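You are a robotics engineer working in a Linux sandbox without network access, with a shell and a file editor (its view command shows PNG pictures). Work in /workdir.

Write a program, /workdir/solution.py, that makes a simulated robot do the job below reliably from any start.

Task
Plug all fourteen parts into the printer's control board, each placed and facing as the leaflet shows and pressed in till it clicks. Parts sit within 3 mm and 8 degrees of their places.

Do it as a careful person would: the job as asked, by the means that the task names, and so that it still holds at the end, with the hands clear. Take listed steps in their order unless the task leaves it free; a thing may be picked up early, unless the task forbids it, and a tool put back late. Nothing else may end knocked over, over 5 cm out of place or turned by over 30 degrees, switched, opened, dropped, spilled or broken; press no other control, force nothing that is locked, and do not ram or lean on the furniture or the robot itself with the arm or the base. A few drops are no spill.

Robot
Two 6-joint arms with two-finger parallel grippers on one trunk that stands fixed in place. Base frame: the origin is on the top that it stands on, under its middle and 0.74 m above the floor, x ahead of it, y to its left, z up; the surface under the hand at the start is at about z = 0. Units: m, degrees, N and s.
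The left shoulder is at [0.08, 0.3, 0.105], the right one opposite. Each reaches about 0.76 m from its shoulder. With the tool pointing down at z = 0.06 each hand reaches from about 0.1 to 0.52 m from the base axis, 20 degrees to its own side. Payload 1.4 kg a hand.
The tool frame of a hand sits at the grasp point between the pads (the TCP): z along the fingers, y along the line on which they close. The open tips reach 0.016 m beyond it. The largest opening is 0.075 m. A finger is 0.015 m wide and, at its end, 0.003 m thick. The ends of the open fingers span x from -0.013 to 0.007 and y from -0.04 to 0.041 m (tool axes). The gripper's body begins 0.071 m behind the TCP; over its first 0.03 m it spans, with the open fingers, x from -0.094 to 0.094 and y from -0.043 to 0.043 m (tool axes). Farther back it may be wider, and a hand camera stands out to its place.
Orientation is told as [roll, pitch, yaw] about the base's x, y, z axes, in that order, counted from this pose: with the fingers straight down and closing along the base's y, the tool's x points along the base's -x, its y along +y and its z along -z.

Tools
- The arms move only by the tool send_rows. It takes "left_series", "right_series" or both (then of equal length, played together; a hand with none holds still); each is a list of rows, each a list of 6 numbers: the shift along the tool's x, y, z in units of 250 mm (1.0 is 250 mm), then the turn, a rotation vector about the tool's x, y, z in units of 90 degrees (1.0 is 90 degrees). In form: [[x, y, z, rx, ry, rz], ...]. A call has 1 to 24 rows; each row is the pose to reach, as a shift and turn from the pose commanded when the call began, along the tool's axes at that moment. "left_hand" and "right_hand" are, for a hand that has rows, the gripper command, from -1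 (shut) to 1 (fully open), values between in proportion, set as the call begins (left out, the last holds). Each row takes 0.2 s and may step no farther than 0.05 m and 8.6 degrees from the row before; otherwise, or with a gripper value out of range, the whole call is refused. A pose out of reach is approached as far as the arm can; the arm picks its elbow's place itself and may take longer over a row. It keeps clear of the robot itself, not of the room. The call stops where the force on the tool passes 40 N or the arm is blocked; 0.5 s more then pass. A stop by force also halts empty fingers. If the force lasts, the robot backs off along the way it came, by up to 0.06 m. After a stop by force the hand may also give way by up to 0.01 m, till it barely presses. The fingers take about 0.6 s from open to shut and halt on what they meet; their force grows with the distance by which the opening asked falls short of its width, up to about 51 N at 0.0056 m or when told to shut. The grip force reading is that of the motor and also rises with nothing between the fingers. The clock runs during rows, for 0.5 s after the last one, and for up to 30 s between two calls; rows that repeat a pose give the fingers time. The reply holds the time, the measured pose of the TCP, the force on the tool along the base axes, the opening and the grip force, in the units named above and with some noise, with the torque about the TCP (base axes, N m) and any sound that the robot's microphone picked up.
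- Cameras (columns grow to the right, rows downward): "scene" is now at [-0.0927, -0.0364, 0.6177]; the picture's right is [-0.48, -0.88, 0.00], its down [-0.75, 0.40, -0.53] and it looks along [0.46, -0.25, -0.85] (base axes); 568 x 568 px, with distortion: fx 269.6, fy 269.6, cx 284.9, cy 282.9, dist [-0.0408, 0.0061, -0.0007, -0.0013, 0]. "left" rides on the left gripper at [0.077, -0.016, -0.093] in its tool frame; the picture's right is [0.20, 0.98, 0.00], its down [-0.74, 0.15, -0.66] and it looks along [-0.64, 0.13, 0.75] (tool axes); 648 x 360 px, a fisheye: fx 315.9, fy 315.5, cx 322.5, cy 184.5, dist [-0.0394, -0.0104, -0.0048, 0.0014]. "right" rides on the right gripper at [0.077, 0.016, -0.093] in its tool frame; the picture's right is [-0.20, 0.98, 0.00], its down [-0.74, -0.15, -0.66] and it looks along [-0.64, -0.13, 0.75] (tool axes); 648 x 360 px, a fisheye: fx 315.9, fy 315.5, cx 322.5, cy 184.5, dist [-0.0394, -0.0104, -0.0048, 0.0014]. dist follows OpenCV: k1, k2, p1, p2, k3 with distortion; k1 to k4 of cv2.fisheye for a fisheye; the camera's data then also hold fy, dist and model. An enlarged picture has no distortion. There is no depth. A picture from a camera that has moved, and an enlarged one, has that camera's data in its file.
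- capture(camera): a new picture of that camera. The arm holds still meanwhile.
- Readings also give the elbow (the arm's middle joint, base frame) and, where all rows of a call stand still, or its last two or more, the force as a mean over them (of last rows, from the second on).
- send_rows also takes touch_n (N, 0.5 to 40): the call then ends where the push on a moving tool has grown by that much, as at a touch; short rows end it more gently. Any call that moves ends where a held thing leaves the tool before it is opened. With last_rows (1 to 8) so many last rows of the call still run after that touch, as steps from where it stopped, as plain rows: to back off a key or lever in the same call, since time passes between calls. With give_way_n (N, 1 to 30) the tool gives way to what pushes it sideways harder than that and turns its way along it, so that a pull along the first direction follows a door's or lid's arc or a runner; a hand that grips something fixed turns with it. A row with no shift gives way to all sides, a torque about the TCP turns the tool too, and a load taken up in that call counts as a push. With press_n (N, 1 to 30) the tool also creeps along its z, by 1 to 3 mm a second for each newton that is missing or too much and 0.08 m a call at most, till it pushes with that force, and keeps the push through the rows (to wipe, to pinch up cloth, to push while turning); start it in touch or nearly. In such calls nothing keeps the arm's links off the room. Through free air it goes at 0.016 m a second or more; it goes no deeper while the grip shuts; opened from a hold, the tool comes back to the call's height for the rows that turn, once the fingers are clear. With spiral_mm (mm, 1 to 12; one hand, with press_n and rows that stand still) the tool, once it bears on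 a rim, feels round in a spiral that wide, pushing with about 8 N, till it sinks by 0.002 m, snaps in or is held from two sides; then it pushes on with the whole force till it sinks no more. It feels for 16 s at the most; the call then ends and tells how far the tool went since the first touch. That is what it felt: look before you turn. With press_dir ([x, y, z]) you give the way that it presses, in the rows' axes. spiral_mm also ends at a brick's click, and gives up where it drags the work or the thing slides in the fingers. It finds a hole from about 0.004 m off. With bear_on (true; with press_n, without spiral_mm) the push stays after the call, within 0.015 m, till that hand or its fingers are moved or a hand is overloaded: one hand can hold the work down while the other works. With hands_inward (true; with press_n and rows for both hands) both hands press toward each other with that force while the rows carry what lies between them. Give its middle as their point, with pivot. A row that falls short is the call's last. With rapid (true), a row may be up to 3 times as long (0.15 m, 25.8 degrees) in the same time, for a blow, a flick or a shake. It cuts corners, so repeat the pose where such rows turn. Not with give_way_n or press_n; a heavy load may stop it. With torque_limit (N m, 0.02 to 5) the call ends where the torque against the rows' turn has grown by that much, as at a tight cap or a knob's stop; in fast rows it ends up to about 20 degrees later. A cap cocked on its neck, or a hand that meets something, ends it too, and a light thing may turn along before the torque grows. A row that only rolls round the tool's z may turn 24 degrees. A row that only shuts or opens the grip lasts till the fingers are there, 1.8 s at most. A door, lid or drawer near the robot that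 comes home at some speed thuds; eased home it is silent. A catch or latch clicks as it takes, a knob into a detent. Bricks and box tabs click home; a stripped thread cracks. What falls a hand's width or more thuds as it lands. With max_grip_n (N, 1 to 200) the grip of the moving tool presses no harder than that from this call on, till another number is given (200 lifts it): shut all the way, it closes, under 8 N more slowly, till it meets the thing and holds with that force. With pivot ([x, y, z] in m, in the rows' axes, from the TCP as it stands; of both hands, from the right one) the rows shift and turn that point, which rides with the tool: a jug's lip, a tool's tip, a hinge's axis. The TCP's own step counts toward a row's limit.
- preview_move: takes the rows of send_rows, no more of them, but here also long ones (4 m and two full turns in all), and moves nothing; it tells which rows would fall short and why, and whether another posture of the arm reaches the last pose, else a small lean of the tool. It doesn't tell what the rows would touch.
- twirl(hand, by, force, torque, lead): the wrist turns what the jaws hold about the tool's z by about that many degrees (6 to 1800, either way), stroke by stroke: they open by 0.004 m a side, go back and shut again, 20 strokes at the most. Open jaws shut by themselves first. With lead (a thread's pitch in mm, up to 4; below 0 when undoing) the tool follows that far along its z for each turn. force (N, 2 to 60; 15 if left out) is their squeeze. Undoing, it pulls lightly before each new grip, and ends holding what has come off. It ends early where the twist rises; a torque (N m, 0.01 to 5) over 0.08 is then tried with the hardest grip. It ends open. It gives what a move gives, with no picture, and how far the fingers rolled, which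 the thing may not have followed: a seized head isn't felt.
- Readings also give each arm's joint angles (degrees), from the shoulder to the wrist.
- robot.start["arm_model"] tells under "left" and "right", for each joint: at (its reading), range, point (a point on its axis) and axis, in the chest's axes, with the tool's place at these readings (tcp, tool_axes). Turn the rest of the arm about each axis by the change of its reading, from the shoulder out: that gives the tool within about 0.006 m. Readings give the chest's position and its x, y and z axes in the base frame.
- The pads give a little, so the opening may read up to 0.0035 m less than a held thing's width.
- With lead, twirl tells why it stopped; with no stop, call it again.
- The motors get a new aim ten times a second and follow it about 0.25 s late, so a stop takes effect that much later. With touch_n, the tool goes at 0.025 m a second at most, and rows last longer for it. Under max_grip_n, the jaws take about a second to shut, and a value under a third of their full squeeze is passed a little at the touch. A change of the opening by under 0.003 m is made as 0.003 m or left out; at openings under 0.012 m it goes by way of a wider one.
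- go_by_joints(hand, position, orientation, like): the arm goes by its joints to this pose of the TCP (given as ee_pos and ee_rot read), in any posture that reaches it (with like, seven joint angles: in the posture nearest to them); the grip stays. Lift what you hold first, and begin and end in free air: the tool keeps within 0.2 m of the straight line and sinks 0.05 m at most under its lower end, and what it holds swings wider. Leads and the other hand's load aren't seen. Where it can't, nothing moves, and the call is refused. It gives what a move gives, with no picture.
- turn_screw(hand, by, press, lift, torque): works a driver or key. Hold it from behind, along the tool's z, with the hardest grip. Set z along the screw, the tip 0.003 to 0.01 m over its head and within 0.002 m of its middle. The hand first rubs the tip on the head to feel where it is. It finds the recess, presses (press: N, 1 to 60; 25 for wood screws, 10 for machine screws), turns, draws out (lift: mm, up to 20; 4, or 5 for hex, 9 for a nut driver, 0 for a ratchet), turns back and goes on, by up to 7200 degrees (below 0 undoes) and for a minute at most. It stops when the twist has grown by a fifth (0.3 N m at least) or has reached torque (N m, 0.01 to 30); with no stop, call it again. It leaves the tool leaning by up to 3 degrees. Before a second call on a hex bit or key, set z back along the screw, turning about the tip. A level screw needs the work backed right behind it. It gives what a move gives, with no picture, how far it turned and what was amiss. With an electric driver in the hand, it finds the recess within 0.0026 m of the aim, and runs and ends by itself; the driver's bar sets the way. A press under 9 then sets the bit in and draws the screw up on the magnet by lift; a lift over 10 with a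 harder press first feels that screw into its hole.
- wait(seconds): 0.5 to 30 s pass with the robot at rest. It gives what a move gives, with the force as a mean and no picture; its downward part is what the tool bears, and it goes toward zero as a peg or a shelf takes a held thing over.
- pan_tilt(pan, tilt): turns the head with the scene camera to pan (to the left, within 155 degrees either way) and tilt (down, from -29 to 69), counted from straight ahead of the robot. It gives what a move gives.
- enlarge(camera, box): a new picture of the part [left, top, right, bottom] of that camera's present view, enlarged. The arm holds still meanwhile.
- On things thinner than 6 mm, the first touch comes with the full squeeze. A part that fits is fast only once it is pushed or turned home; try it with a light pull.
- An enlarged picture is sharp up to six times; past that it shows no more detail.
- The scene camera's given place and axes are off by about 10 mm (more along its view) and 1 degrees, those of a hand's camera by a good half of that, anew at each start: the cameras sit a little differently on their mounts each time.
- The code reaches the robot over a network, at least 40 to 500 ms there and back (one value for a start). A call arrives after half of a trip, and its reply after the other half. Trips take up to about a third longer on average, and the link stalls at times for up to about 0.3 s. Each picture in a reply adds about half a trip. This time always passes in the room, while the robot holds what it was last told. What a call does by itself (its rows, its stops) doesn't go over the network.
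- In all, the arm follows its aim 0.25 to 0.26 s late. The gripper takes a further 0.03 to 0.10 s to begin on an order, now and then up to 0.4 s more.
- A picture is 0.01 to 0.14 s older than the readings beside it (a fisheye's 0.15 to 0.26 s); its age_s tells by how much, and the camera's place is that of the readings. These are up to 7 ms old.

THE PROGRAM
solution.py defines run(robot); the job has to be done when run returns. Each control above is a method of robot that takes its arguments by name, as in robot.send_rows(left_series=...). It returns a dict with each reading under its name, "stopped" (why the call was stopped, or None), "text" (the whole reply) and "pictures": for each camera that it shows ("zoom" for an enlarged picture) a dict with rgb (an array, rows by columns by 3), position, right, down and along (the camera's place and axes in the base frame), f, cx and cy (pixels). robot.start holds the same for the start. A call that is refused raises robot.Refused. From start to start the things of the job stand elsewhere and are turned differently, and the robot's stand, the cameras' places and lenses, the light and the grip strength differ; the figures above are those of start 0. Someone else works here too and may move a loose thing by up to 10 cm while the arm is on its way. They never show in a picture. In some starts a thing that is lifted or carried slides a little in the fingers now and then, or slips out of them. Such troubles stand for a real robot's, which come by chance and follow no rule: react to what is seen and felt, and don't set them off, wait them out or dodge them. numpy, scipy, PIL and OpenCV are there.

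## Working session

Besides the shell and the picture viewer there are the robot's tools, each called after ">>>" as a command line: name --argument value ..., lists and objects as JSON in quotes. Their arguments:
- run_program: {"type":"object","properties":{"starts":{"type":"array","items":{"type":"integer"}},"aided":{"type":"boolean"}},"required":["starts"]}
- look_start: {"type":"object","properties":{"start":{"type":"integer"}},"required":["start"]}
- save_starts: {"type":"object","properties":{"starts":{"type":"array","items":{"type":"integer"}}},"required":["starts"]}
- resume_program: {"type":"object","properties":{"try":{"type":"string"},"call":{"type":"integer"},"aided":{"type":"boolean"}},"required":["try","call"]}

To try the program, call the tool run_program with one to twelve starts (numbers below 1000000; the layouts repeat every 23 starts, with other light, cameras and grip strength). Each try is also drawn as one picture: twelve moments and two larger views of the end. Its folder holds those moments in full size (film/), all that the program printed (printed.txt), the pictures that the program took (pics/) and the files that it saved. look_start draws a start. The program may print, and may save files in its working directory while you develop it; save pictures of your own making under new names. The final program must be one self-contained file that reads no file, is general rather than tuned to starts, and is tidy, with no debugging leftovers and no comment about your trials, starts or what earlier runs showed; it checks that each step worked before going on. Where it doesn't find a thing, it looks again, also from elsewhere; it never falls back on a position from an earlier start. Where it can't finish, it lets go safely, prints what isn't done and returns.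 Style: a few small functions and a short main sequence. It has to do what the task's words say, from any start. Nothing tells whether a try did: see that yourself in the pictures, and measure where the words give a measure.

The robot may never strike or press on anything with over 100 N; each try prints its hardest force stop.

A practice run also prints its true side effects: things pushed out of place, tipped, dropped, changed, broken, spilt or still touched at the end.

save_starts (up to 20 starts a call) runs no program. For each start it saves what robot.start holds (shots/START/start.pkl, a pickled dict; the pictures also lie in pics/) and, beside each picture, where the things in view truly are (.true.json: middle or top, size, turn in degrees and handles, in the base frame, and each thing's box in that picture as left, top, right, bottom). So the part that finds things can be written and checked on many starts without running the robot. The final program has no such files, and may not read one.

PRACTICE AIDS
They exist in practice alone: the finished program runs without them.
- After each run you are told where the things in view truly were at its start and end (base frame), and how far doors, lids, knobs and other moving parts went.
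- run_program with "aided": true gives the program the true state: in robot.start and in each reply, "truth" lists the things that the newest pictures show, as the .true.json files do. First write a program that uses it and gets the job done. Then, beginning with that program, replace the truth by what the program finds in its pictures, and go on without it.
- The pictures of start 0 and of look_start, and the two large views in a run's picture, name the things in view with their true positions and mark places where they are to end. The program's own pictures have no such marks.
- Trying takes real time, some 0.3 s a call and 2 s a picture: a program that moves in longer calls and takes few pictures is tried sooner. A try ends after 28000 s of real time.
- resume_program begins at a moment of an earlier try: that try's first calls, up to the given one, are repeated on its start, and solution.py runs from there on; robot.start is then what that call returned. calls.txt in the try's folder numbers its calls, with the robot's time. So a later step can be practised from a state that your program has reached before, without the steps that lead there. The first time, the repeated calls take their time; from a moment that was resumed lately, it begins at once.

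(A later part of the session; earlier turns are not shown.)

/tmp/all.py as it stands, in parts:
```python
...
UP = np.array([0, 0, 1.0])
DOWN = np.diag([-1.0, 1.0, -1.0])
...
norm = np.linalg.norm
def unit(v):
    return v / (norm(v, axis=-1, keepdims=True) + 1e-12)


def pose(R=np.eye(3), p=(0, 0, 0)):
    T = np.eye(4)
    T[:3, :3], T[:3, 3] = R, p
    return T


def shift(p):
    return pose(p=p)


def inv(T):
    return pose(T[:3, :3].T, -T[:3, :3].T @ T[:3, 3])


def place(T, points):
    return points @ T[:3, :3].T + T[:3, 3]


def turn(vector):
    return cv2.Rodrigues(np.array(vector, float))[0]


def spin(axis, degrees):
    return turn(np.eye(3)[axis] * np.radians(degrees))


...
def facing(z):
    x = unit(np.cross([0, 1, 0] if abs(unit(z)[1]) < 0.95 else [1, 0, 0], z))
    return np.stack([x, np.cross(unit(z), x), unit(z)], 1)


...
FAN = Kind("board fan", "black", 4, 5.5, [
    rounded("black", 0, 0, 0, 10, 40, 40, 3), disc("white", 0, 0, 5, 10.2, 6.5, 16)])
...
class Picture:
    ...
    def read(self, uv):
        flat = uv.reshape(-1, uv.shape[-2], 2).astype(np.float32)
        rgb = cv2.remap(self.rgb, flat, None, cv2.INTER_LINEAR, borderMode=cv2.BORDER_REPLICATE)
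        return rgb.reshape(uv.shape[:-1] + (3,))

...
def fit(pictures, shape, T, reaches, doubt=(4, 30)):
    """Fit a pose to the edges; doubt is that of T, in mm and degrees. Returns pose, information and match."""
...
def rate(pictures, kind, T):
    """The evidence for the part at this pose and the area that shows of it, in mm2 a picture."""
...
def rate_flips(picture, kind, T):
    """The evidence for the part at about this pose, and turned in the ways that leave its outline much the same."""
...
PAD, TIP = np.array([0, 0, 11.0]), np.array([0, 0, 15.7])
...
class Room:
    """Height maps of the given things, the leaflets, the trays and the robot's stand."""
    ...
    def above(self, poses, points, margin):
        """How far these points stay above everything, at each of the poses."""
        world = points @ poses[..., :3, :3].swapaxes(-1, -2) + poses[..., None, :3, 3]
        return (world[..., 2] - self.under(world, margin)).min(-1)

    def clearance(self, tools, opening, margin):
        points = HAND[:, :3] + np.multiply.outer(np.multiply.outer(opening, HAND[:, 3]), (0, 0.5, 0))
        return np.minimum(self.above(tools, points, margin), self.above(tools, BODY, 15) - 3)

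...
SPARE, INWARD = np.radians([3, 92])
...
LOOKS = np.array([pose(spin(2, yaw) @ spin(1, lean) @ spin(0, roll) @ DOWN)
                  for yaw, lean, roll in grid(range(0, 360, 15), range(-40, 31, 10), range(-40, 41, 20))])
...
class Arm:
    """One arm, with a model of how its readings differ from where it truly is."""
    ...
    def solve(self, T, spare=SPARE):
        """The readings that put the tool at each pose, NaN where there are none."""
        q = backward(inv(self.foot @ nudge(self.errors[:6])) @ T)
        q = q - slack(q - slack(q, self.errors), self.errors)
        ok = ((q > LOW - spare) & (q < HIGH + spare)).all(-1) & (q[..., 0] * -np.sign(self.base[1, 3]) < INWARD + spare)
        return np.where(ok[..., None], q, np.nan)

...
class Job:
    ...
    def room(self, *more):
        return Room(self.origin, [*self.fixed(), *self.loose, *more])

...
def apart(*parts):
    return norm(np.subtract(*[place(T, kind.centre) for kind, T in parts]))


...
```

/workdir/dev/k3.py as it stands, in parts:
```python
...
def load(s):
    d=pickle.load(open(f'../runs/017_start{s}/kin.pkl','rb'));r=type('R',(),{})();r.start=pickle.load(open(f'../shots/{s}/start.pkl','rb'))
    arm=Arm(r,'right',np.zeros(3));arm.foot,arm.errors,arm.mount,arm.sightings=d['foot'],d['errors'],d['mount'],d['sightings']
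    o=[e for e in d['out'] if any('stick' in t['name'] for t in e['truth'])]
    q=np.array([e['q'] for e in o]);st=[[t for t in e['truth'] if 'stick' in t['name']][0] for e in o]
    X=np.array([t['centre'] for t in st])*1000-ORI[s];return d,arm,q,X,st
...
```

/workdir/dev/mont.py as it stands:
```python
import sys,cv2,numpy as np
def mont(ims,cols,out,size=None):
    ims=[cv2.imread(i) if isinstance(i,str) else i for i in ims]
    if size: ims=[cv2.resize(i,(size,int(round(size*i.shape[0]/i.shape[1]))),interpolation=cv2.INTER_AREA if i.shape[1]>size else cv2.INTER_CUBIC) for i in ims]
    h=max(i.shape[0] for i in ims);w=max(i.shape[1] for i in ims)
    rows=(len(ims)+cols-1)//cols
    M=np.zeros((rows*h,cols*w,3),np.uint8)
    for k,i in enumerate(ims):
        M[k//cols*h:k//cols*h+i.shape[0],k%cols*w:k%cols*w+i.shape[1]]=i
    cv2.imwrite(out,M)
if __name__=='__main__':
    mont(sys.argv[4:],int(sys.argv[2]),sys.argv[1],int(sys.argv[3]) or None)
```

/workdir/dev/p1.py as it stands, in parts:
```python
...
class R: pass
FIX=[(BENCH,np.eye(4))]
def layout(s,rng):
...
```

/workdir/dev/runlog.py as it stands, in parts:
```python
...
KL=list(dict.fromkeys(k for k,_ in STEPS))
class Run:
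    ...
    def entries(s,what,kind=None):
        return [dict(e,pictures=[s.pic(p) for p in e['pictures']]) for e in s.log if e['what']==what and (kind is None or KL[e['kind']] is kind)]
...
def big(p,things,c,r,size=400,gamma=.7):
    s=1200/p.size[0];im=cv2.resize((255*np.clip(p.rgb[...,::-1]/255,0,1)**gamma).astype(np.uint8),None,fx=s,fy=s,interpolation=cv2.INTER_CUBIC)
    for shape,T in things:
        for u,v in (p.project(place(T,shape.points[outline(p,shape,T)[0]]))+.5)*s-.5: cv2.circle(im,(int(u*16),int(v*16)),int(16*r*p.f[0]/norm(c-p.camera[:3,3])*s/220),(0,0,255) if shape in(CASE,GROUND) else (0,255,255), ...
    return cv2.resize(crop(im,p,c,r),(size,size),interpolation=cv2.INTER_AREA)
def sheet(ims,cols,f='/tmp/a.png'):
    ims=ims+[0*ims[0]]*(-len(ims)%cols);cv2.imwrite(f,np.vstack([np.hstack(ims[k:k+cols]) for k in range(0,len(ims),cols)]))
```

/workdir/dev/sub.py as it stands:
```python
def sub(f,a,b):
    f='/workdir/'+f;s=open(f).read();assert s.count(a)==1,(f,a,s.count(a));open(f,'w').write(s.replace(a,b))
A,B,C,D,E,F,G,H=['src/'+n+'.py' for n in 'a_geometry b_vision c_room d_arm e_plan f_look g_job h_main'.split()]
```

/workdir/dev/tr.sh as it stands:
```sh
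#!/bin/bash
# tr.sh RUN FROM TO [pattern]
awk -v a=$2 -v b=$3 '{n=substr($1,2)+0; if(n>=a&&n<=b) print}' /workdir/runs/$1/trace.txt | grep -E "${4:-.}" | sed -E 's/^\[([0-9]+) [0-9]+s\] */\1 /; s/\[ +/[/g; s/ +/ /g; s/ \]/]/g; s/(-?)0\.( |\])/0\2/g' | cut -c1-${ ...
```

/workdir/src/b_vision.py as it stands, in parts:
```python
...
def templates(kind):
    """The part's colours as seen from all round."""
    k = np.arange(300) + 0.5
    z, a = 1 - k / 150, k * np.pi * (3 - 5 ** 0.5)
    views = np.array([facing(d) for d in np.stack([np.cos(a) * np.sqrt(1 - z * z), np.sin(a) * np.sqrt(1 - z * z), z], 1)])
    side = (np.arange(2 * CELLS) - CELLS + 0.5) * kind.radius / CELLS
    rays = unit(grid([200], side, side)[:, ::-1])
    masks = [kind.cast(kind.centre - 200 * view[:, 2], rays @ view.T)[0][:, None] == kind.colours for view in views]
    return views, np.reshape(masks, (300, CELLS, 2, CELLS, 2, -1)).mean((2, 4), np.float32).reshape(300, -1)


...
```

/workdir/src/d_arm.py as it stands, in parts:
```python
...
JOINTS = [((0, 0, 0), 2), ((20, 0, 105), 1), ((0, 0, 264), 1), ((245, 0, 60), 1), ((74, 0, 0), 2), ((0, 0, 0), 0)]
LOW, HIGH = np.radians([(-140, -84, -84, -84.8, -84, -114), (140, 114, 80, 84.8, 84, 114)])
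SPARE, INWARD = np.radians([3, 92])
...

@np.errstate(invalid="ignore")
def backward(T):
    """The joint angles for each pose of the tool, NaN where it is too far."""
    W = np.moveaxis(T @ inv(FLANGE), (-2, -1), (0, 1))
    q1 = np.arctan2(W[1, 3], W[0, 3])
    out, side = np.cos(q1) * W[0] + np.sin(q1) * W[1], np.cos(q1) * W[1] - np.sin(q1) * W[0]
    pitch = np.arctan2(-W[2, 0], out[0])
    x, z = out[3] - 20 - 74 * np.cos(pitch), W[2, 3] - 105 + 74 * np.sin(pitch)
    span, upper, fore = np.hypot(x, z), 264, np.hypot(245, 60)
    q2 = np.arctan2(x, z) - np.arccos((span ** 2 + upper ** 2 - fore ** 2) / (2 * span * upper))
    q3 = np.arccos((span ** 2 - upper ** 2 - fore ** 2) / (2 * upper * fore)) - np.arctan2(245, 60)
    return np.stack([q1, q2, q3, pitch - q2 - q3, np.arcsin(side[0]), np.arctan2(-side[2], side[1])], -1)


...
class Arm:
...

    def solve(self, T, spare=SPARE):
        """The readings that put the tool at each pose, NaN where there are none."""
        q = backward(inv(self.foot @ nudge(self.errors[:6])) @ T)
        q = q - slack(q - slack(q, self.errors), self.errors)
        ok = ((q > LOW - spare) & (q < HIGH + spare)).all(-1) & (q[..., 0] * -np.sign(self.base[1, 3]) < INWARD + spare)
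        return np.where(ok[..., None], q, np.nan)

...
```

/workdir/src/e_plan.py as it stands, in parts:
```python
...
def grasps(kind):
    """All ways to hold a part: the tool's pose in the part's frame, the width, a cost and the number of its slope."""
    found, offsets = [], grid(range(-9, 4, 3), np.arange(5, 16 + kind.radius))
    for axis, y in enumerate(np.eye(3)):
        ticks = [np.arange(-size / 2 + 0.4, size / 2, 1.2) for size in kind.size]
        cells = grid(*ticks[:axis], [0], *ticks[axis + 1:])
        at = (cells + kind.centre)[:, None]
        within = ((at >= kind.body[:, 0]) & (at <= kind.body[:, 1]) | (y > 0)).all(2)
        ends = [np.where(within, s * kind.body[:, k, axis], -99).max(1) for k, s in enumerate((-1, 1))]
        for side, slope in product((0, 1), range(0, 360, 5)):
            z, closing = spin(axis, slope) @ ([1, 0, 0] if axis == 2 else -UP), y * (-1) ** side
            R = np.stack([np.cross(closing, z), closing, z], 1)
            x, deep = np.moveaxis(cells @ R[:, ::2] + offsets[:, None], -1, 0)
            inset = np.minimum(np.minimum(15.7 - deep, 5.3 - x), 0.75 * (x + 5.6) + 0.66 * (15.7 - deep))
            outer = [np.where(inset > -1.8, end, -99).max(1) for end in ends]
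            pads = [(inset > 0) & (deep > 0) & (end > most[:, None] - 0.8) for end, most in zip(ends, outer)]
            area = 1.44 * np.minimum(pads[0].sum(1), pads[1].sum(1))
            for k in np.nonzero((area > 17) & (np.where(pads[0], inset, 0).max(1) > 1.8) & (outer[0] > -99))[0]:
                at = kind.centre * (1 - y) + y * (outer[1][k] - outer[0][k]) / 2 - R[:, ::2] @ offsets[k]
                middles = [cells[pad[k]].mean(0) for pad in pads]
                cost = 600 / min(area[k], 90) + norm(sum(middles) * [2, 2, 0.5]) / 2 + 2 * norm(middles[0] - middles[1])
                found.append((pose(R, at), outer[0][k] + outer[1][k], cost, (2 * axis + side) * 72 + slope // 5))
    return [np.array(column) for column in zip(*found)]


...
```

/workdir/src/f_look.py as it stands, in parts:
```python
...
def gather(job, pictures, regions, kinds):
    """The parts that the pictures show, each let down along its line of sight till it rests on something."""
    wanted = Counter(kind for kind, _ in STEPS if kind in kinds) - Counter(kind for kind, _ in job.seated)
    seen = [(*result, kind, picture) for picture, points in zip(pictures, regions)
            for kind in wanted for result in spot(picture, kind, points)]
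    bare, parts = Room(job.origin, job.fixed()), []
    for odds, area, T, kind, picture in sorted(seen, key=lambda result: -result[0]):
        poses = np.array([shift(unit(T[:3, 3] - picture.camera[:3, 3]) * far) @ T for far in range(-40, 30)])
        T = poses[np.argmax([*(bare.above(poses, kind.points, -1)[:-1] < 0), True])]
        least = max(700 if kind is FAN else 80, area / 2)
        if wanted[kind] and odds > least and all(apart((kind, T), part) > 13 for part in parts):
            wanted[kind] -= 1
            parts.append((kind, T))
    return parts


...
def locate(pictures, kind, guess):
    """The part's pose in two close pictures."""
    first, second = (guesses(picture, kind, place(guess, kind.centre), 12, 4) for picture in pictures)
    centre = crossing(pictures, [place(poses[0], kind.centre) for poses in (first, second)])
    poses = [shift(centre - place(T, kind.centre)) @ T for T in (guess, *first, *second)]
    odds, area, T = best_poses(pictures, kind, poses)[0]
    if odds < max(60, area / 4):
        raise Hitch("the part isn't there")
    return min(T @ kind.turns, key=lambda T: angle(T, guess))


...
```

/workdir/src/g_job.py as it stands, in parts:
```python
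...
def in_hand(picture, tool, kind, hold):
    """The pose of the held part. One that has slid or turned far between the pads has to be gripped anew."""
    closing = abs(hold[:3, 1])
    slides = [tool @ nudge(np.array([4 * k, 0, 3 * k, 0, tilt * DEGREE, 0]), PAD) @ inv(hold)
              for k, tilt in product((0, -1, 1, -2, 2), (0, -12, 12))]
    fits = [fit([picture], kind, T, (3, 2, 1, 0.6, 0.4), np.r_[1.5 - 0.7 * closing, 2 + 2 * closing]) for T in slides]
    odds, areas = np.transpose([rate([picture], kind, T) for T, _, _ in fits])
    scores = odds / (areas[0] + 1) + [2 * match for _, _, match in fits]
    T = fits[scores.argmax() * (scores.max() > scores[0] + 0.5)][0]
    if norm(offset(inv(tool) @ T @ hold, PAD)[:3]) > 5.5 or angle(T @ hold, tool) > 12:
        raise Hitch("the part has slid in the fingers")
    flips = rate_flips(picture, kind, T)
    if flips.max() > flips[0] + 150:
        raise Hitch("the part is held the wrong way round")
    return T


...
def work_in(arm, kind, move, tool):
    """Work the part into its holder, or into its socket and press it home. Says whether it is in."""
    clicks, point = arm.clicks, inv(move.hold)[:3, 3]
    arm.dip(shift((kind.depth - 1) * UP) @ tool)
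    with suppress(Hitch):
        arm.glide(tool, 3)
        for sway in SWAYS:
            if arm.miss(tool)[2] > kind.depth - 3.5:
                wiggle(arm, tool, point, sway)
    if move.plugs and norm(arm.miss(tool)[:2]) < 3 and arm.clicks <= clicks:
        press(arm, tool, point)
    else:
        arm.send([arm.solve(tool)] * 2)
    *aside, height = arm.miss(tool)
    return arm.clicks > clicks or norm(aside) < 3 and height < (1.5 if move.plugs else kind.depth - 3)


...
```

View /tmp/a.png

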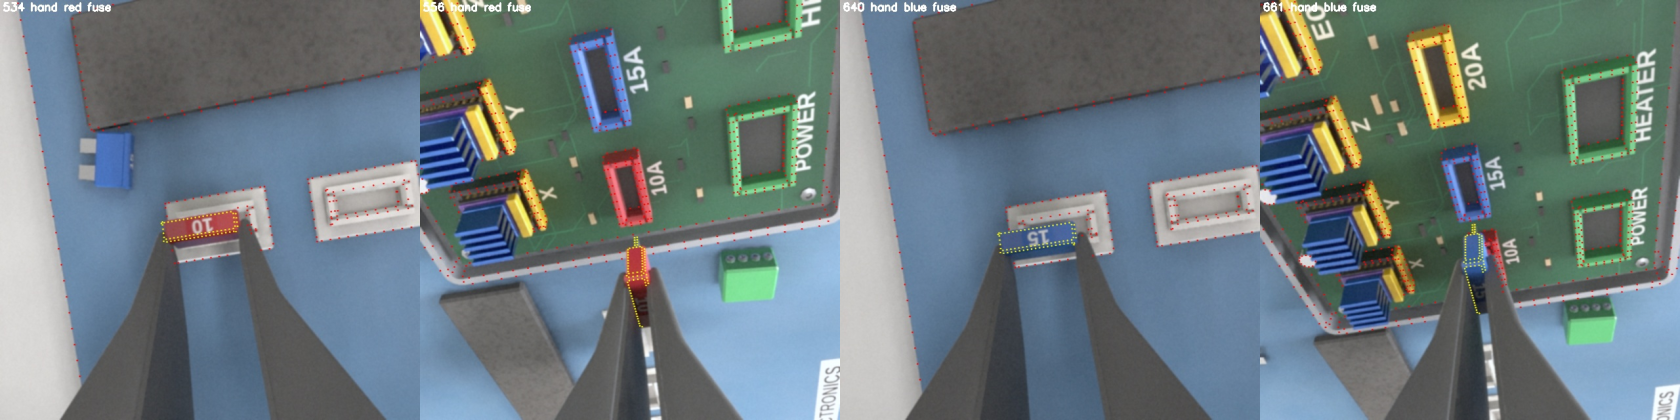

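```bash
cd /workdir/dev; cat runlog.py; cat lib.py | head -30; ls ../runs/021_start10/pics | sed -n '1,3p'; ls ../runs/021_start10/pics | grep -E '^(46[0-9]|49[0-2]|71[0-4])'
```

```text
from lib import *
KL=list(dict.fromkeys(k for k,_ in STEPS))
class Run:
    def __init__(s,name):
        s.dir=glob.glob(f'/workdir/runs/{name}*')[0] if '_' not in name else f'/workdir/runs/{name}'
        s.log=pickle.load(open(s.dir+'/log.pkl','rb'))
        calls=[int(l.split()[0]) for l in open(s.dir+'/calls.txt') if l.split()[-1] in('capture','enlarge')]
        files=sorted((f for f in glob.glob(s.dir+'/pics/*.png') if not os.path.basename(f).startswith('000_')),key=lambda f:int(os.path.basename(f).split('_')[0]))
        s.files=dict(zip(calls[len(calls)-len(files):],files))
    def data(s,call):
        f=s.files[call];d=json.load(open(f[:-3]+'json'));d['rgb']=cv2.imread(f)[...,::-1];return d
    def pic(s,e):
        things=[(KL[k] if k>=0 else {-1:BENCH,-3:GROUND,-4:CASE}.get(k) or fingers(round(e['opening'])),T) for k,T in e['things']]
        p=Picture(s.data(e['call']),e['gains']);p.camera,p.things=e['camera'],things;p.call=e['call'];return p
    def entries(s,what,kind=None):
        return [dict(e,pictures=[s.pic(p) for p in e['pictures']]) for e in s.log if e['what']==what and (kind is None or KL[e['kind']] is kind)]
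def crop(im,p,c,r):
    u,v=p.project(c);h=int(r*p.f[0]/norm(c-p.camera[:3,3]));s=len(im)/p.size[0];return cv2.getRectSubPix(im,(int(2*h*s),)*2,(float(u*s),float(v*s)))
def big(p,things,c,r,size=400,gamma=.7):
    s=1200/p.size[0];im=cv2.resize((255*np.clip(p.rgb[...,::-1]/255,0,1)**gamma).astype(np.uint8),None,fx=s,fy=s,interpolation=cv2.INTER_CUBIC)
    for shape,T in things:
        for u,v in (p.project(place(T,shape.points[outline(p,shape,T)[0]]))+.5)*s-.5: cv2.circle(im,(int(u*16),int(v*16)),int(16*r*p.f[0]/norm(c-p.camera[:3,3])*s/220),(0,0,255) if shape in(CASE,GROUND) else (0,255,255),-1,cv2.LINE_AA,4)
    return cv2.resize(crop(im,p,c,r),(size,size),interpolation=cv2.INTER_AREA)
def sheet(ims,cols,f='/tmp/a.png'):
    ims=ims+[0*ims[0]]*(-len(ims)%cols);cv2.imwrite(f,np.vstack([np.hstack(ims[k:k+cols]) for k in range(0,len(ims),cols)]))
import os,glob,pickle,time,json
os.environ['OMP_NUM_THREADS']='1';os.environ['OPENBLAS_NUM_THREADS']='1'
exec(compile(''.join(open(f).read() for f in sorted(glob.glob('/workdir/src/[a-y]_*.py'))),'/tmp/all.py','exec'))
open('/tmp/all.py','w').write(''.join(open(f).read() for f in sorted(glob.glob('/workdir/src/[a-y]_*.py'))))
from mont import mont
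np.set_printoptions(precision=2,suppress=True,linewidth=180)
def draw(p,things,scale=1,col=(0,255,255),gamma=.75):
    im=cv2.resize((255*np.clip(p.rgb[...,::-1]/255,0,1)**gamma).astype(np.uint8),None,fx=scale,fy=scale,interpolation=cv2.INTER_CUBIC)
    for shape,T in things:
        for u,v in (p.project(place(T,shape.points[outline(p,shape,T)[0]]))+.5)*scale-.5: cv2.circle(im,(int(u*16),int(v*16)),int(16*max(.6,len(im)/450)),col,-1,cv2.LINE_AA,4)
    return im
000_left.json
000_left.png
000_right.json
466_zoom.json
466_zoom.png
490_zoom.json
490_zoom.png
711_zoom.json
711_zoom.png
714_zoom.json
714_zoom.png
```

```bash
cd /workdir/dev; cat > m20.py <<'E'
from runlog import *
r=Run('021_start10');ims=[]
for e in r.entries('hand'):
    p=e['pictures'][0]
    if p.call in (462,490,712,534):
        k=KL[e['kind']];T=e['tool']@inv(e['hold']);c=place(T,k.centre)
        print(p.call,'eye in tool',place(inv(e['tool']),p.camera[:3,3]),'centre in tool',place(inv(e['tool']),c),'lean',np.degrees(np.arccos(-e['tool'][2,2])),'up in tool',e['tool'][2,:3],rate_flips(p,k,T))
        ims.append(big(p,[(k,T)],c,45,420))
sheet(ims,4)
E
python3 m20.py
```

```text
462 eye in tool [ 82.9   16.74 -87.75] centre in tool [-1.17  0.   17.97] lean 44.344464480365254 up in tool [-0.7  -0.01 -0.72] [-685.7  -315.2  -665.14 -380.06]
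490 eye in tool [ 82.9   16.74 -87.75] centre in tool [-1.42  0.   17.09] lean 44.69147537504179 up in tool [-0.7  -0.01 -0.71] [-709.48 -272.17 -724.71 -327.85]
534 eye in tool [ 82.9   16.74 -87.75] centre in tool [ 2.53  0.   18.22] lean 39.13503718074029 up in tool [ 0.63 -0.   -0.78] [ 314.99 -209.53  207.55 -202.7 ]
712 eye in tool [ 82.9   16.74 -87.75] centre in tool [-1.51  0.   17.75] lean 44.51314236565994 up in tool [-0.7  -0.01 -0.71] [-457.56 -294.84 -610.16 -267.74]
```

View /tmp/a.png

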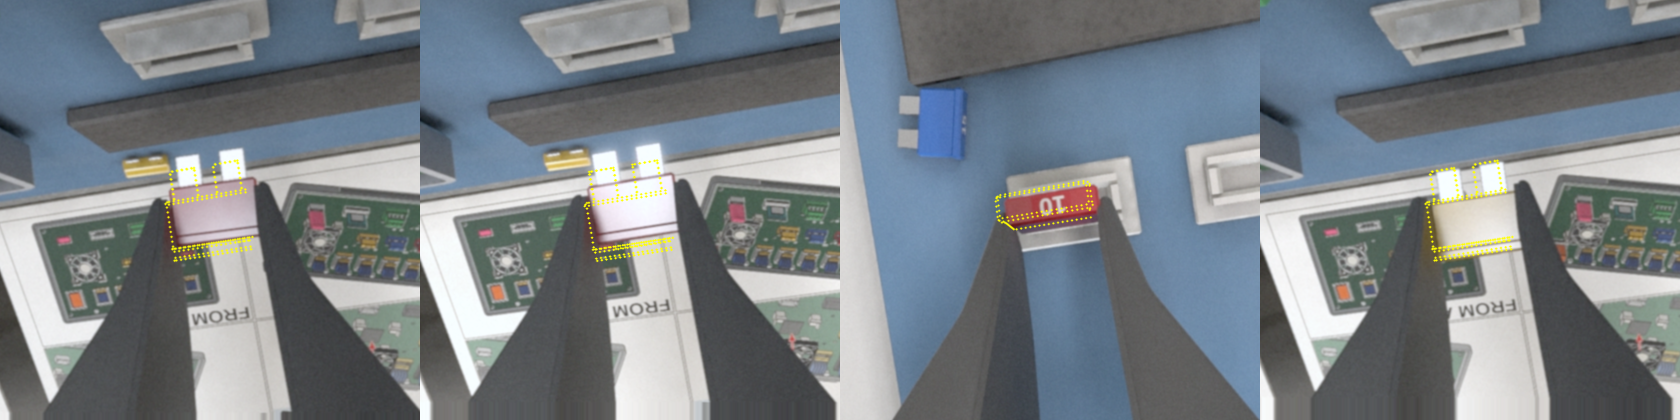

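```bash
cd /workdir; cp -r src old/src_v022; cd dev; cat > /tmp/e1.py <<'E'
from sub import *
sub(D,'''@np.errstate(invalid="ignore")
def backward(T):
    """The joint angles for each pose of the tool, NaN where it is too far."""''','''def backward(T):
    """The joint angles for each pose of the tool; where it is too far, the arm is stretched."""''')
sub(D,'''    q2 = np.arctan2(x, z) - np.arccos((span ** 2 + upper ** 2 - fore ** 2) / (2 * span * upper))
    q3 = np.arccos((span ** 2 - upper ** 2 - fore ** 2) / (2 * upper * fore)) - np.arctan2(245, 60)
''','''    elbow = np.arccos(np.clip((span ** 2 - upper ** 2 - fore ** 2) / (2 * upper * fore), -1, 1))
    q2 = np.arctan2(x, z) - np.arctan2(fore * np.sin(elbow), upper + fore * np.cos(elbow))
    q3 = elbow - np.arctan2(245, 60)
''')
sub(D,'(-140, -84, -84, -84.8, -84, -114)','(-140, -84, -62, -84.8, -84, -114)')
sub(D,'''    def solve(self, T, spare=SPARE):
        """The readings that put the tool at each pose, NaN where there are none."""''','''    def solve(self, T, spare=3 * SPARE):
        """The readings that put the tool at each pose, NaN where they are too far out of the joints' ranges."""''')
sub(E,'''        at = (cells + kind.centre)[:, None]
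        within = ((at >= kind.body[:, 0]) & (at <= kind.body[:, 1]) | (y > 0)).all(2)
''','''        off = abs(cells[:, None] + kind.centre - kind.body.mean(1)) * (1 - y)
        within = (off <= np.maximum(kind.body[:, 1] - kind.body[:, 0], 1.3) / 2).all(2)
''')
sub(G,'''    if flips.max() > flips[0] + 150:''','''    if flips.max() > max(flips[0], 0) + 150:''')
sub(G,'''(1.5 if move.plugs else kind.depth - 3)''','''(2.5 if move.plugs else kind.depth - 3)''')
sub(F,'''    if odds < max(60, area / 4):
''','''    if odds < 60 or odds / area + 3 * fit(pictures, kind, T, (0.4,))[2] < 1.25:
''')
sub(F,'''    for odds, area, T, kind, picture in sorted(seen, key=lambda result: -result[0]):
        poses = np.array([shift(unit(T[:3, 3] - picture.camera[:3, 3]) * far) @ T for far in range(-40, 30)])
        T = poses[np.argmax([*(bare.above(poses, kind.points, -1)[:-1] < 0), True])]
        least = max(700 if kind is FAN else 80, area / 2)
        if wanted[kind] and odds > least and all(apart((kind, T), part) > 13 for part in parts):
            wanted[kind] -= 1
            parts.append((kind, T))
    return parts
''','''    for _, _, T, kind, picture in sorted(seen, key=lambda result: -result[0]):
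        odds, area = rate([picture], kind, T)
        if wanted[kind] and odds > max(700 if kind is FAN else 80, area / 2):
            wanted[kind] -= 1
            for picture in pictures:
                picture.things = [*picture.things, (kind, T)]
            poses = np.array([shift(unit(T[:3, 3] - picture.camera[:3, 3]) * far) @ T for far in range(-40, 30)])
            parts.append((kind, poses[np.argmax([*(bare.above(poses, kind.points, -1)[:-1] < 0), True])]))
    return parts
''')
sub(B,'''    z, a = 1 - k / 150, k * np.pi * (3 - 5 ** 0.5)
    views = np.array([facing(d) for d in np.stack([np.cos(a) * np.sqrt(1 - z * z), np.sin(a) * np.sqrt(1 - z * z), z], 1)])
''','''    down, round_ = np.arccos(1 - k / 150), k * np.pi * (3 - 5 ** 0.5)
    views = np.array([facing(turn(a * UP) @ (np.sin(b), 0, np.cos(b))) for a, b in zip(round_, down)])
''')
sub(B,'''    down, round_ = np.arccos(1 - k / 150), k * np.pi * (3 - 5 ** 0.5)
    views = np.array([facing(turn(a * UP) @ (np.sin(b), 0, np.cos(b))) for a, b in zip(round_, down)])
''','''    spiral = zip(k * np.pi * (3 - 5 ** 0.5), np.arccos(1 - k / 150))
    views = np.array([facing(turn(a * UP) @ (np.sin(b), 0, np.cos(b))) for a, b in spiral])
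''')
E
python3 /tmp/e1.py 2>&1 || PYTHONPATH=. python3 /tmp/e1.py; grep -n "solve(" ../src/*.py | cut -c1-150
```

```text
Traceback (most recent call last):
  File "/tmp/e1.py", line 1, in <module>
    from sub import *
ModuleNotFoundError: No module named 'sub'
../src/b_vision.py:121:            T = T @ nudge(1.2 * np.linalg.solve(A + 2 * prior, b + pull), shape.centre)
../src/b_vision.py:254:    return np.linalg.solve(sum(across), sum(A @ point for A, point in zip(across, points)))
../src/d_arm.py:124:    def solve(self, T, spare=3 * SPARE):
../src/d_arm.py:133:        q = self.solve(T)
../src/d_arm.py:197:        path = self.solve(np.array([start @ nudge(move * share) for share in [*shares, 1, 1, 1]]))
../src/d_arm.py:209:            self.send(self.solve(T) + SHAKE)
../src/d_arm.py:216:        q, shoulder = self.solve(T), np.eye(6)[1]
../src/d_arm.py:239:        q, eyes = self.solve(tools, 0), (tools @ self.lens())[:, :3, 3]
../src/e_plan.py:45:    return np.isfinite(arm.solve(tools, 0) + arm.solve(lifted(tools, HOVER), 0))[..., 0]
../src/e_plan.py:50:    return np.where(reaches(arm, tools), abs(arm.solve(tools)) @ [0, 0, 0, 3, 3, 3], np.inf)
../src/f_look.py:70:            arm.travel(room, arm.solve(lifted(tool, HOVER)), 20, SHAKE)
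../src/g_job.py:22:    arm.travel(job.room((kind, move.tool @ inv(move.hold))), arm.solve(lifted(move.tool, HOVER)), move.opening, SHAKE)
../src/g_job.py:37:    job.arm.travel(job.room(), job.arm.solve(lifted(tool, HOVER)), None, SHAKE)
../src/g_job.py:81:    arm.send(arm.solve(np.array(twists)) + arm.leaning(tool, point, forces))
../src/g_job.py:86:    clicks, q = arm.clicks, arm.solve(tool)
../src/g_job.py:108:        arm.send([arm.solve(tool)] * 2)
../src/g_job.py:116:    arm.travel(job.room(), arm.solve(lifted(move.goal @ move.hold, HOVER)))
../src/g_job.py:133:    arm.travel(job.room((kind, T)), arm.solve(lifted(tool, HOVER)), 0, SHAKE)
```

```bash
cd /workdir/dev; python3 - <<'E'
from sub import *
sub(F,'''            for picture in pictures:
                picture.things = [*picture.things, (kind, T)]
''','''            for other in pictures:
                other.things = [*other.things, (kind, T)]
''')
E
cat x8.py; cat ../runs/022*/printed.txt | head -40; cat > p6.py <<'E'
from p1 import *
for s in range(20):
    try: rng=np.random.default_rng(s);o,parts=layout(s,rng)
    except Exception as e: print(s,e);continue
    foot=np.array([60,-300,0])-o
    d=sorted((round(norm((place(T,k.centre)-foot)[:2])),k.name.split()[0][:4]) for k,T in parts)
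    print(s,o[:2].round(),len(parts),d[:2],d[-3:])
E
python3 p6.py
```

```text
def preview(arm, postures):
    rows = [(offset(inv(forward(arm.aim)) @ forward(q)) / np.repeat([250, np.pi / 2], 3)).tolist() for q in postures]
    return arm.robot.preview_move(**{arm.side + '_series': rows})['text']
def run(robot):
    robot = Spy(robot); job = Job(robot); arm = job.arm
    arm.travel(job.unknown_room(), np.radians([45, 0, 20, 70, 0, 0]), 0)
    seen = {}; f = open('prev.txt', 'w')
    for j6 in (90, 45, 0, -90):
        print('J6', j6)
        for lean in (0, 10, 20, 30, 40, 50):
            s = f' lean {lean}:'
            for r in (55, 70, 85, 100, 115, 130):
                T = pose(spin(1, lean) @ DOWN @ spin(2, j6)); T[:3, 3] = np.array([r, 0, 14]) - T[:3, :3] @ TIP; T = pose(spin(2, 45)) @ T
                qs = [backward(shift(h * UP + h * np.array([.7, .7, 0])) @ T) for h in (80, 40, 20, 0)]
                text = preview(arm, qs); print(j6, lean, r, np.degrees(qs[-1]).round(), text, file=f)
                key = re.sub(r'[-0-9.]+', '#', text); seen.setdefault(key, (len(seen), text)); s += f' {r}:{seen[key][0]}'
            print(s)
    for k, t in seen.values(): print(k, t[:420].replace('\n', ' | '))
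J6 90
 lean 0: 55:0 70:1 85:2 100:2 115:3 130:3
 lean 10: 55:0 70:2 85:2 100:3 115:3 130:3
 lean 20: 55:4 70:2 85:3 100:3 115:3 130:3
 lean 30: 55:5 70:6 85:6 100:6 115:6 130:6
 lean 40: 55:6 70:6 85:6 100:6 115:6 130:6
 lean 50: 55:6 70:7 85:7 100:7 115:7 130:7
J6 45
 lean 0: 55:0 70:2 85:2 100:3 115:3 130:3
 lean 10: 55:8 70:2 85:3 100:3 115:3 130:3
 lean 20: 55:8 70:3 85:3 100:3 115:3 130:3
 lean 30: 55:9 70:10 85:10 100:10 115:10 130:6
 lean 40: 55:6 70:6 85:6 100:6 115:6 130:6
 lean 50: 55:6 70:6 85:6 100:6 115:7 130:7
J6 0
 lean 0: 55:11 70:11 85:12 100:1 115:1 130:2
 lean 10: 55:11 70:0 85:1 100:1 115:2 130:2
 lean 20: 55:0 70:1 85:2 100:2 115:3 130:3
 lean 30: 55:5 70:9 85:9 100:10 115:10 130:10
 lean 40: 55:9 70:9 85:6 100:6 115:6 130:6
 lean 50: 55:9 70:6 85:6 100:6 115:6 130:7
J6 -90
 lean 0: 55:0 70:0 85:8 100:2 115:3 130:3
 lean 10: 55:0 70:8 85:2 100:3 115:3 130:3
 lean 20: 55:13 70:8 85:2 100:3 115:3 130:3
 lean 30: 55:14 70:13 85:6 100:6 115:6 130:6
 lean 40: 55:13 70:5 85:6 100:6 115:6 130:6
 lean 50: 55:13 70:5 85:7 100:7 115:7 130:7
0 right hand would fall short: row 3, 4 (row 3: the arm would meet the robot's body; short by 0.025 m and 0.0 degrees; no clear posture reaches the last pose from here)
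1 right hand would fall short: row 3, 4 (row 3: the arm would meet the robot's body; short by 0.014 m and 0.0 degrees; no clear posture reaches the last pose from here; it does with the tool turned by [-21.0, 21.0, 0.0] degrees about the base axes)
2 right hand would fall short: row 4 (row 4: the arm would meet the robot's body; short by 0.029 m and 0.0 degrees; no clear posture reaches the last pose from here; it does with the tool turned by [-21.0, 21.0, 0.0] degrees about the base axes)
3 every row is in reach
4 right hand would fall short: row 1, 4 (row 1: joint 4 at its end (1 is at the shoulder); short by 0.004 m and 3.0 degrees; no clear posture reaches the last pose from here)
5 right hand would fall short: row 1, 2, 4 (row 1: joint 4 at its end (1 is at the shoulder); short by 0.021 m and 24.0 degrees; no clear posture reaches the last pose from here; it does with the tool turned by [-2.0, 28.0, -10.0] degrees about the base axes)
6 right hand would fall short: row 1, 2 (row 1: joint 4 at its end (1 is at the shoulder); short by 0.018 m and 25.0 degrees; another posture of the arm reaches the last pose)
7 right hand would fall short: row 1, 2, 3 (row 1: joint 4 at its end (1 is at the shoulder); short by 0.033 m and 52.0 degrees; another posture of the arm reaches the last pose)
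8 right hand would fall short: row 4 (row 4: the arm would meet the robot's body; short by 0.028 m and 0.0 degrees; no clear posture reaches the last pose from here)
9 right hand would fall short: row 1, 4 (row 1: joint 4 at its end (1 is at the shoulder); short by 0.012 m and 8.0 degrees; no clear posture reaches the last pose from here; it does with the tool turned by [-1.0, 14.0, -5.0] degrees about the base axes)
10 right hand would fall short: row 1 (row 1: joint 4 at its end (1 is at the shoulder); short by 0.011 m and 9.0 degrees; another posture of the arm reaches the last pose)
11 right hand would fall short: row 2, 3, 4 (row 2: the arm would meet the robot's body; short by 0.028 m and 0.0 degrees; no clear posture reaches the last pose from here)
0 [ 258. -350.] 14 [(182, 'term'), (196, 'step')] [(369, 'boar'), (375, 'step'), (408, 'step')]
1 [ 258. -350.] 14 [(74, 'term'), (230, 'step')] [(369, 'boar'), (381, 'blue'), (393, 'red')]
2 [ 308. -300.] 14 [(166, 'term'), (229, 'term')] [(437, 'step'), (452, 'step'), (460, 'red')]
3 [ 258. -150.] 14 [(96, 'term'), (127, 'term')] [(482, 'step'), (498, 'blue'), (552, 'step')]
4 [ 308. -300.] 14 [(247, 'term'), (265, 'firm')] [(407, 'heat'), (425, 'step'), (474, 'step')]
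5 [ 258. -350.] 14 [(208, 'term'), (245, 'term')] [(386, 'blue'), (408, 'step'), (425, 'step')]
6 [ 258. -350.] 13 [(176, 'term'), (268, 'firm')] [(369, 'red'), (384, 'heat'), (388, 'blue')]
7 [ 258. -350.] 14 [(198, 'step'), (224, 'term')] [(374, 'blue'), (402, 'red'), (427, 'step')]
8 [ 258. -350.] 14 [(140, 'term'), (250, 'term')] [(370, 'red'), (399, 'blue'), (408, 'heat')]
9 [ 258. -350.] 14 [(169, 'term'), (174, 'term')] [(353, 'heat'), (368, 'yell'), (369, 'boar')]
10 [ 308. -200.] 14 [(212, 'term'), (215, 'firm')] [(500, 'blue'), (526, 'step'), (548, 'step')]
11 [ 308. -300.] 14 [(164, 'term'), (265, 'firm')] [(419, 'step'), (467, 'blue'), (493, 'step')]
12 [ 258. -350.] 14 [(146, 'term'), (182, 'term')] [(348, 'step'), (369, 'boar'), (369, 'yell')]
13 [ 258. -350.] 14 [(188, 'term'), (219, 'term')] [(373, 'step'), (376, 'step'), (433, 'step')]
14 [ 258. -350.] 14 [(136, 'term'), (228, 'red')] [(369, 'boar'), (396, 'step'), (414, 'blue')]
15 [ 258. -350.] 14 [(86, 'term'), (162, 'term')] [(382, 'step'), (385, 'heat'), (401, 'step')]
16 [ 308. -200.] 14 [(148, 'term'), (215, 'firm')] [(539, 'step'), (552, 'blue'), (600, 'step')]
17 [ 308. -300.] 14 [(232, 'term'), (265, 'firm')] [(437, 'step'), (470, 'step'), (485, 'step')]
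18 [ 258. -350.] 14 [(150, 'term'), (197, 'term')] [(369, 'step'), (373, 'step'), (374, 'blue')]
19 [ 258. -350.] 14 [(184, 'term'), (253, 'term')] [(388, 'yell'), (398, 'step'), (414, 'heat')]
```

```bash
cd /workdir/dev; cat > p7.py <<'E'
from p1 import *
import re
o=np.array([258,-350,0.]);room=Room(o,[])
rows=open(glob.glob('../runs/022*/prev.txt')[0]).read().splitlines();tab={}
for l in rows:
    m=re.match(r'(-?\d+) (\d+) (\d+) ',l)
    if not m: continue
    j6,lean,r=map(int,m.groups())
    T=pose(spin(1,lean)@DOWN@spin(2,j6));T[:3,3]=np.array([r,0,14])-T[:3,:3]@TIP;T=shift(np.array([60,-300,0])-o)@pose(spin(2,45))@T
    body='no clear posture' in l and 'row 4' in l or ', 4 (' in l
    tab.setdefault((j6,lean),[]).append('%d:%s%s'%(r,'X' if body else 'o','+' if room.clearance(T,0,1)>0 else '-'))
for k,v in tab.items():
    if k[1]<=30: print(k,*v)
E
python3 p7.py
```

```text
(90, 0) 55:X- 70:X- 85:X- 100:X- 115:o+ 130:o+
(90, 10) 55:X- 70:X- 85:X- 100:o+ 115:o+ 130:o+
(90, 20) 55:X- 70:X- 85:o+ 100:o+ 115:o+ 130:o+
(90, 30) 55:X- 70:o+ 85:o+ 100:o+ 115:o+ 130:o+
(45, 0) 55:X- 70:X- 85:X- 100:o- 115:o- 130:o-
(45, 10) 55:X- 70:X- 85:o- 100:o- 115:o- 130:o-
(45, 20) 55:X- 70:o- 85:o- 100:o- 115:o+ 130:o+
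(45, 30) 55:X- 70:o- 85:o- 100:o+ 115:o+ 130:o+
(0, 0) 55:X- 70:X- 85:X- 100:X- 115:X- 130:X-
(0, 10) 55:X- 70:X- 85:X- 100:X- 115:X- 130:X-
(0, 20) 55:X- 70:X- 85:X- 100:X- 115:o- 130:o+
(0, 30) 55:X- 70:X- 85:X- 100:o- 115:o+ 130:o+
(-90, 0) 55:X- 70:X- 85:X- 100:X- 115:o+ 130:o+
(-90, 10) 55:X- 70:X- 85:X- 100:o+ 115:o+ 130:o+
(-90, 20) 55:X- 70:X- 85:X+ 100:o+ 115:o+ 130:o+
(-90, 30) 55:X- 70:X+ 85:o+ 100:o+ 115:o+ 130:o+
```

```bash
cd /workdir/dev; cat > p8.py <<'E'
from p1 import *
def plan_shove(arm, room, kind, T, H=20):
    points = place(T, kind.points)
    low, high = points[:, 2].min(), points[:, 2].max()
    options = []
    for yaw, length in product(range(0, 360, 15), (50, 90, 140)):
        way = spin(2, yaw)[:, 0]
        path = np.array([shift(far * way) for far in np.linspace(0, length, 12)])
        gaps = room.above(path, points, 0)
        if gaps.min() > gaps[0] - 1:
            back = place(T, kind.centre) * (1 - UP) - (kind.radius + 8) * way + (2 * low + high) / 3 * UP
            tools = shift(back) @ LOOKS[abs(LOOKS[:, :3, 0] @ way) > 0.7] @ shift(-TIP)
            poses = np.vstack([path, [shift(H * UP)]])[:, None] @ tools
            ok = np.isfinite(arm.solve(poses, 0)).all((0, 2))
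            ok[ok] = room.clearance(poses[:, ok], 8, 1).min(0) > 0
            end = back + (length + kind.radius) * way
            for tool in tools[ok]:
                options.append((abs(norm(end - arm.foot[:3, 3]) - 270) / 8 + 30 * (1 + tool[2, 2]), yaw, length, tool, norm(end - arm.foot[:3, 3])))
    return sorted(options, key=lambda o: o[0])
for s in (1,3,15,14,8):
    rng=np.random.default_rng(s);o,parts=layout(s,rng);r=R();r.start=pickle.load(open(f'../shots/{s}/start.pkl','rb'));arm=Arm(r,'right',o)
    i=np.argmin([norm(T[:3,3]-arm.foot[:3,3]) for k,T in parts]);k,T=parts.pop(i);room=Room(o,FIX+parts);print(s,place(T,k.centre)-arm.foot[:3,3],T[2,:3])
    for H in (20,35):
        t=time.time();op=plan_shove(arm,room,k,T,H);print('  ',H,len(op),'%.1fs'%(time.time()-t),[(round(c),y,l,round(rr),np.degrees(arm.solve(tl)).round().astype(int).tolist()) for c,y,l,tl,rr in op[:2]])
E
python3 p8.py
```

```text
1 [52.   52.    7.08] [ 0. -1.  0.]
   20 33 1.3s [(17, 90, 140, 191, [23, 4, 51, 73, 15, -72]), (17, 90, 140, 191, [43, 4, 51, 74, 9, -80])]
   35 33 0.9s [(17, 90, 140, 191, [23, 4, 51, 73, 15, -72]), (17, 90, 140, 191, [43, 4, 51, 74, 9, -80])]
3 [84.   47.    7.08] [0. 1. 0.]
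   20 48 0.9s [(11, 90, 140, 198, [25, -13, 54, 67, 8, -67]), (11, 90, 140, 198, [38, -16, 56, 69, 3, -82])]
   35 48 1.0s [(11, 90, 140, 198, [25, -13, 54, 67, 8, -67]), (11, 90, 140, 198, [38, -16, 56, 69, 3, -82])]
15 [53.   68.    7.08] [0. 1. 0.]
   20 68 1.1s [(16, 105, 140, 196, [36, 7, 47, 74, 13, -73]), (16, 105, 140, 196, [46, 7, 47, 74, 10, -78])]
   35 68 1.0s [(16, 105, 140, 196, [36, 7, 47, 74, 13, -73]), (16, 105, 140, 196, [46, 7, 47, 74, 10, -78])]
14 [ 89.  103.   14.4] [ 0.    0.99 -0.16]
   20 856 1.5s [(4, 105, 140, 237, [56, -25, 56, 59, 0, -49]), (5, 105, 140, 237, [45, -33, 59, 64, 10, -90])]
   35 823 1.2s [(4, 105, 140, 237, [56, -25, 56, 59, 0, -49]), (5, 105, 140, 237, [45, -33, 59, 64, 10, -90])]
8 [ 88.   109.    15.08] [ 0. -1.  0.]
   20 2202 2.8s [(0, 75, 140, 266, [64, -28, 58, 60, 0, -56]), (0, 75, 140, 266, [25, -35, 61, 64, 0, 85])]
   35 1981 2.5s [(0, 75, 140, 266, [64, -28, 58, 60, 0, -56]), (0, 75, 140, 266, [25, -35, 61, 64, 0, 85])]
```

```bash
cd /workdir/dev; V=-v python3 p1.py 16 3 10 | tr '|' '\n' | grep -E '^[0-9]|@(4[6-9][0-9]|[5-9][0-9][0-9])|NO'; W=170 ./tr.sh 021_start16 0 2000 'look|plan|HITCH|=====|gather' | cut -c1-170 | tail -32
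```

```text
16 38 step@600 Uy40/35t5 Px0/0z12
step@549 Ly26/15t5 Uy40/45t5 Px0/0z12
step@507 Ly10/0t0 Uy40/45t5 Px0/0z12
blue@544 Lx29/45t10 Ux40/45t5 Py0/0z12
yell@467 Lx5/0t5 Ux40/45t5 Py0/0z12
3 22 step@478 Uy45/40t5 Px0/0z12
step@545 Ly35/30t5 Uy40/45t5 Px0/0z12
step@477 Ly0/0t0 Uy40/45t5 Px0/0z12
blue@494 Lz15/15t0 Ux40/45t5 Py0/0z12
10 19 step@554 Uy40/45t5 Px0/0z12
step@519 Ly10/10t0 Uy45/40t5 Px0/0z12
step@485 Ly10/10t0 Uy40/45t5 Px0/0z12
blue@491 Lz5/5t0 Ux40/45t5 Py0/0z12
369 HITCH the fingers didn't get the part
375 gather 10s heat[152,39] firm[-34,-180] term[-116,173] term[-171,26] step[156,343] step[25,380] yell[145,153] red[136,115] blue[98,409] wire[4,-165]
382 look stepper driver odds 788 per 1.7 at [26.4 381.6 10.2] moved [0.4 5.7 -2.3] up [-0.0, -1.0, -0.0] turned 8 rested [-0.4 -1.2 1.8] lead 995 in 2
382 plan 1s right LAY z lean 25 25 pad [-6.3 0.7 15.] width 18.0 open 32.0 to [-179. 190.4 10.2] q [60 53. -38. 51. 2. -1.]
389 HITCH the fingers didn't get the part
395 gather 11s heat[152,39] firm[-34,-180] term[-116,173] term[-171,26] step[157,343] step[22,383] yell[146,153] red[136,115] blue[98,409] wire[4,-165]
402 look stepper driver odds 634 per 1.4 at [21.9 383.9 10.6] moved [-4.5 2.3 0.4] up [0.0, -0.99, -0.12] turned 7 rested [0 0 0] lead 985 in 2
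402 plan 1s right LAY z lean 26 25 pad [-6.3 0.7 15.] width 18.0 open 32.0 to [-179. 190.4 10.2] q [63. 52. -37. 51. -6. -1.]
408 HITCH the fingers didn't get the part
414 gather 10s heat[152,39] firm[-34,-180] term[-116,173] term[-171,26] step[157,343] step[25,384] yell[145,153] red[136,115] blue[106,405] wire[4,-165]
421 look stepper driver odds 734 per 1.6 at [25.1 385.3 10.2] moved [3.2 1.5 -0.4] up [-0.0, -1.0, -0.0] turned 8 rested [-0.2 -0.4 0.6] lead 987 in 2
421 plan 1s right LAY z lean 30 30 pad [-4.6 -2. 15.] width 18.0 open 32.0 to [-179. 190.4 10.2] q [60 48. -28. 41. 4. -4.]
428 HITCH the fingers didn't get the part
434 gather 9s heat[152,39] firm[-34,-180] term[-115,173] term[-171,26] step[157,343] step[22,386] yell[146,153] red[136,115] blue[97,409] wire[4,-165]
441 look stepper driver odds 648 per 1.4 at [22.2 387.4 10.7] moved [-2.9 2.1 0.5] up [0.0, -0.99, -0.12] turned 7 rested [0 0 0] lead 1020 in 2
441 plan 1s right LAY z lean 26 25 pad [-6.3 0.7 15.] width 18.0 open 32.0 to [-179. 190.4 10.2] q [63. 53. -39. 51. -5. -3.]
447 HITCH the fingers didn't get the part
453 gather 10s heat[152,39] firm[-34,-180] term[-116,173] term[-171,26] step[157,343] step[19,390] yell[146,153] red[136,115] blue[105,405] wire[4,-165]
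460 look stepper driver odds 786 per 1.7 at [19.4 390.7 10.2] moved [-2.8 3.3 -0.5] up [0.0, -1.0, -0.0] turned 9 rested [-0.2 -0.6 1.1] lead 1016 in 2
460 plan 1s right LAY z lean 25 25 pad [-6.3 0.7 15.] width 18.0 open 32.0 to [-179. 190.4 10.2] q [60 55. -41. 53. 4. -7.]
467 HITCH the fingers didn't get the part
473 gather 12s heat[152,39] firm[-34,-180] term[-116,173] term[-171,26] step[156,343] step[14,393] yell[146,153] red[136,115] blue[98,409] wire[4,-165]
480 look stepper driver odds 782 per 1.8 at [14. 394.6 10.2] moved [-5.4 3.9 0] up [-0.0, -1.0, -0.0] turned 2 rested [0 0.2 -0.3] lead 1046 in 2
480 plan 1s right LAY z lean 25 25 pad [-6.3 0.7 15.] width 18.0 open 32.0 to [-179. 190.4 10.2] q [61. 55. -42. 54. 5. -9.]
486 HITCH the fingers didn't get the part
492 gather 13s heat[152,39] firm[-34,-180] term[-116,173] term[-171,26] step[156,343] step[11,398] yell[146,153] red[136,115] blue[105,405] wire[4,-165]
499 look stepper driver odds 744 per 1.7 at [10.6 398.8 11.1] moved [-3.4 4.1 1.] up [-0.01, -0.99, -0.12] turned 9 rested [0 0 0] lead 1055 in 2
499 plan 1s right LAY z lean 26 25 pad [-5.3 -4.2 15.] width 18.0 open 32.0 to [-179. 190.4 10.2] q [63. 54. -42. 53. 1. -16.]
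505 HITCH the fingers didn't get the part
511 gather 10s heat[152,39] firm[-34,-180] term[-117,174] term[-171,26] step[156,343] step[11,402] yell[146,153] red[135,115] blue[98,409] wire[4,-165]
517 look stepper driver odds 755 per 1.9 at [13.7 403.6 10.2] moved [3.1 4.8 -1.] up [0.0, -1.0, -0.0] turned 7 rested [1.9 0.3 -1.9] lead 1116 in 2
517 plan 1s right LAY z lean 25 25 pad [-6.3 0.7 15.] width 18.0 open 32.0 to [-179. 190.4 10.2] q [61. 59. -50 58. 8. -15.]
```

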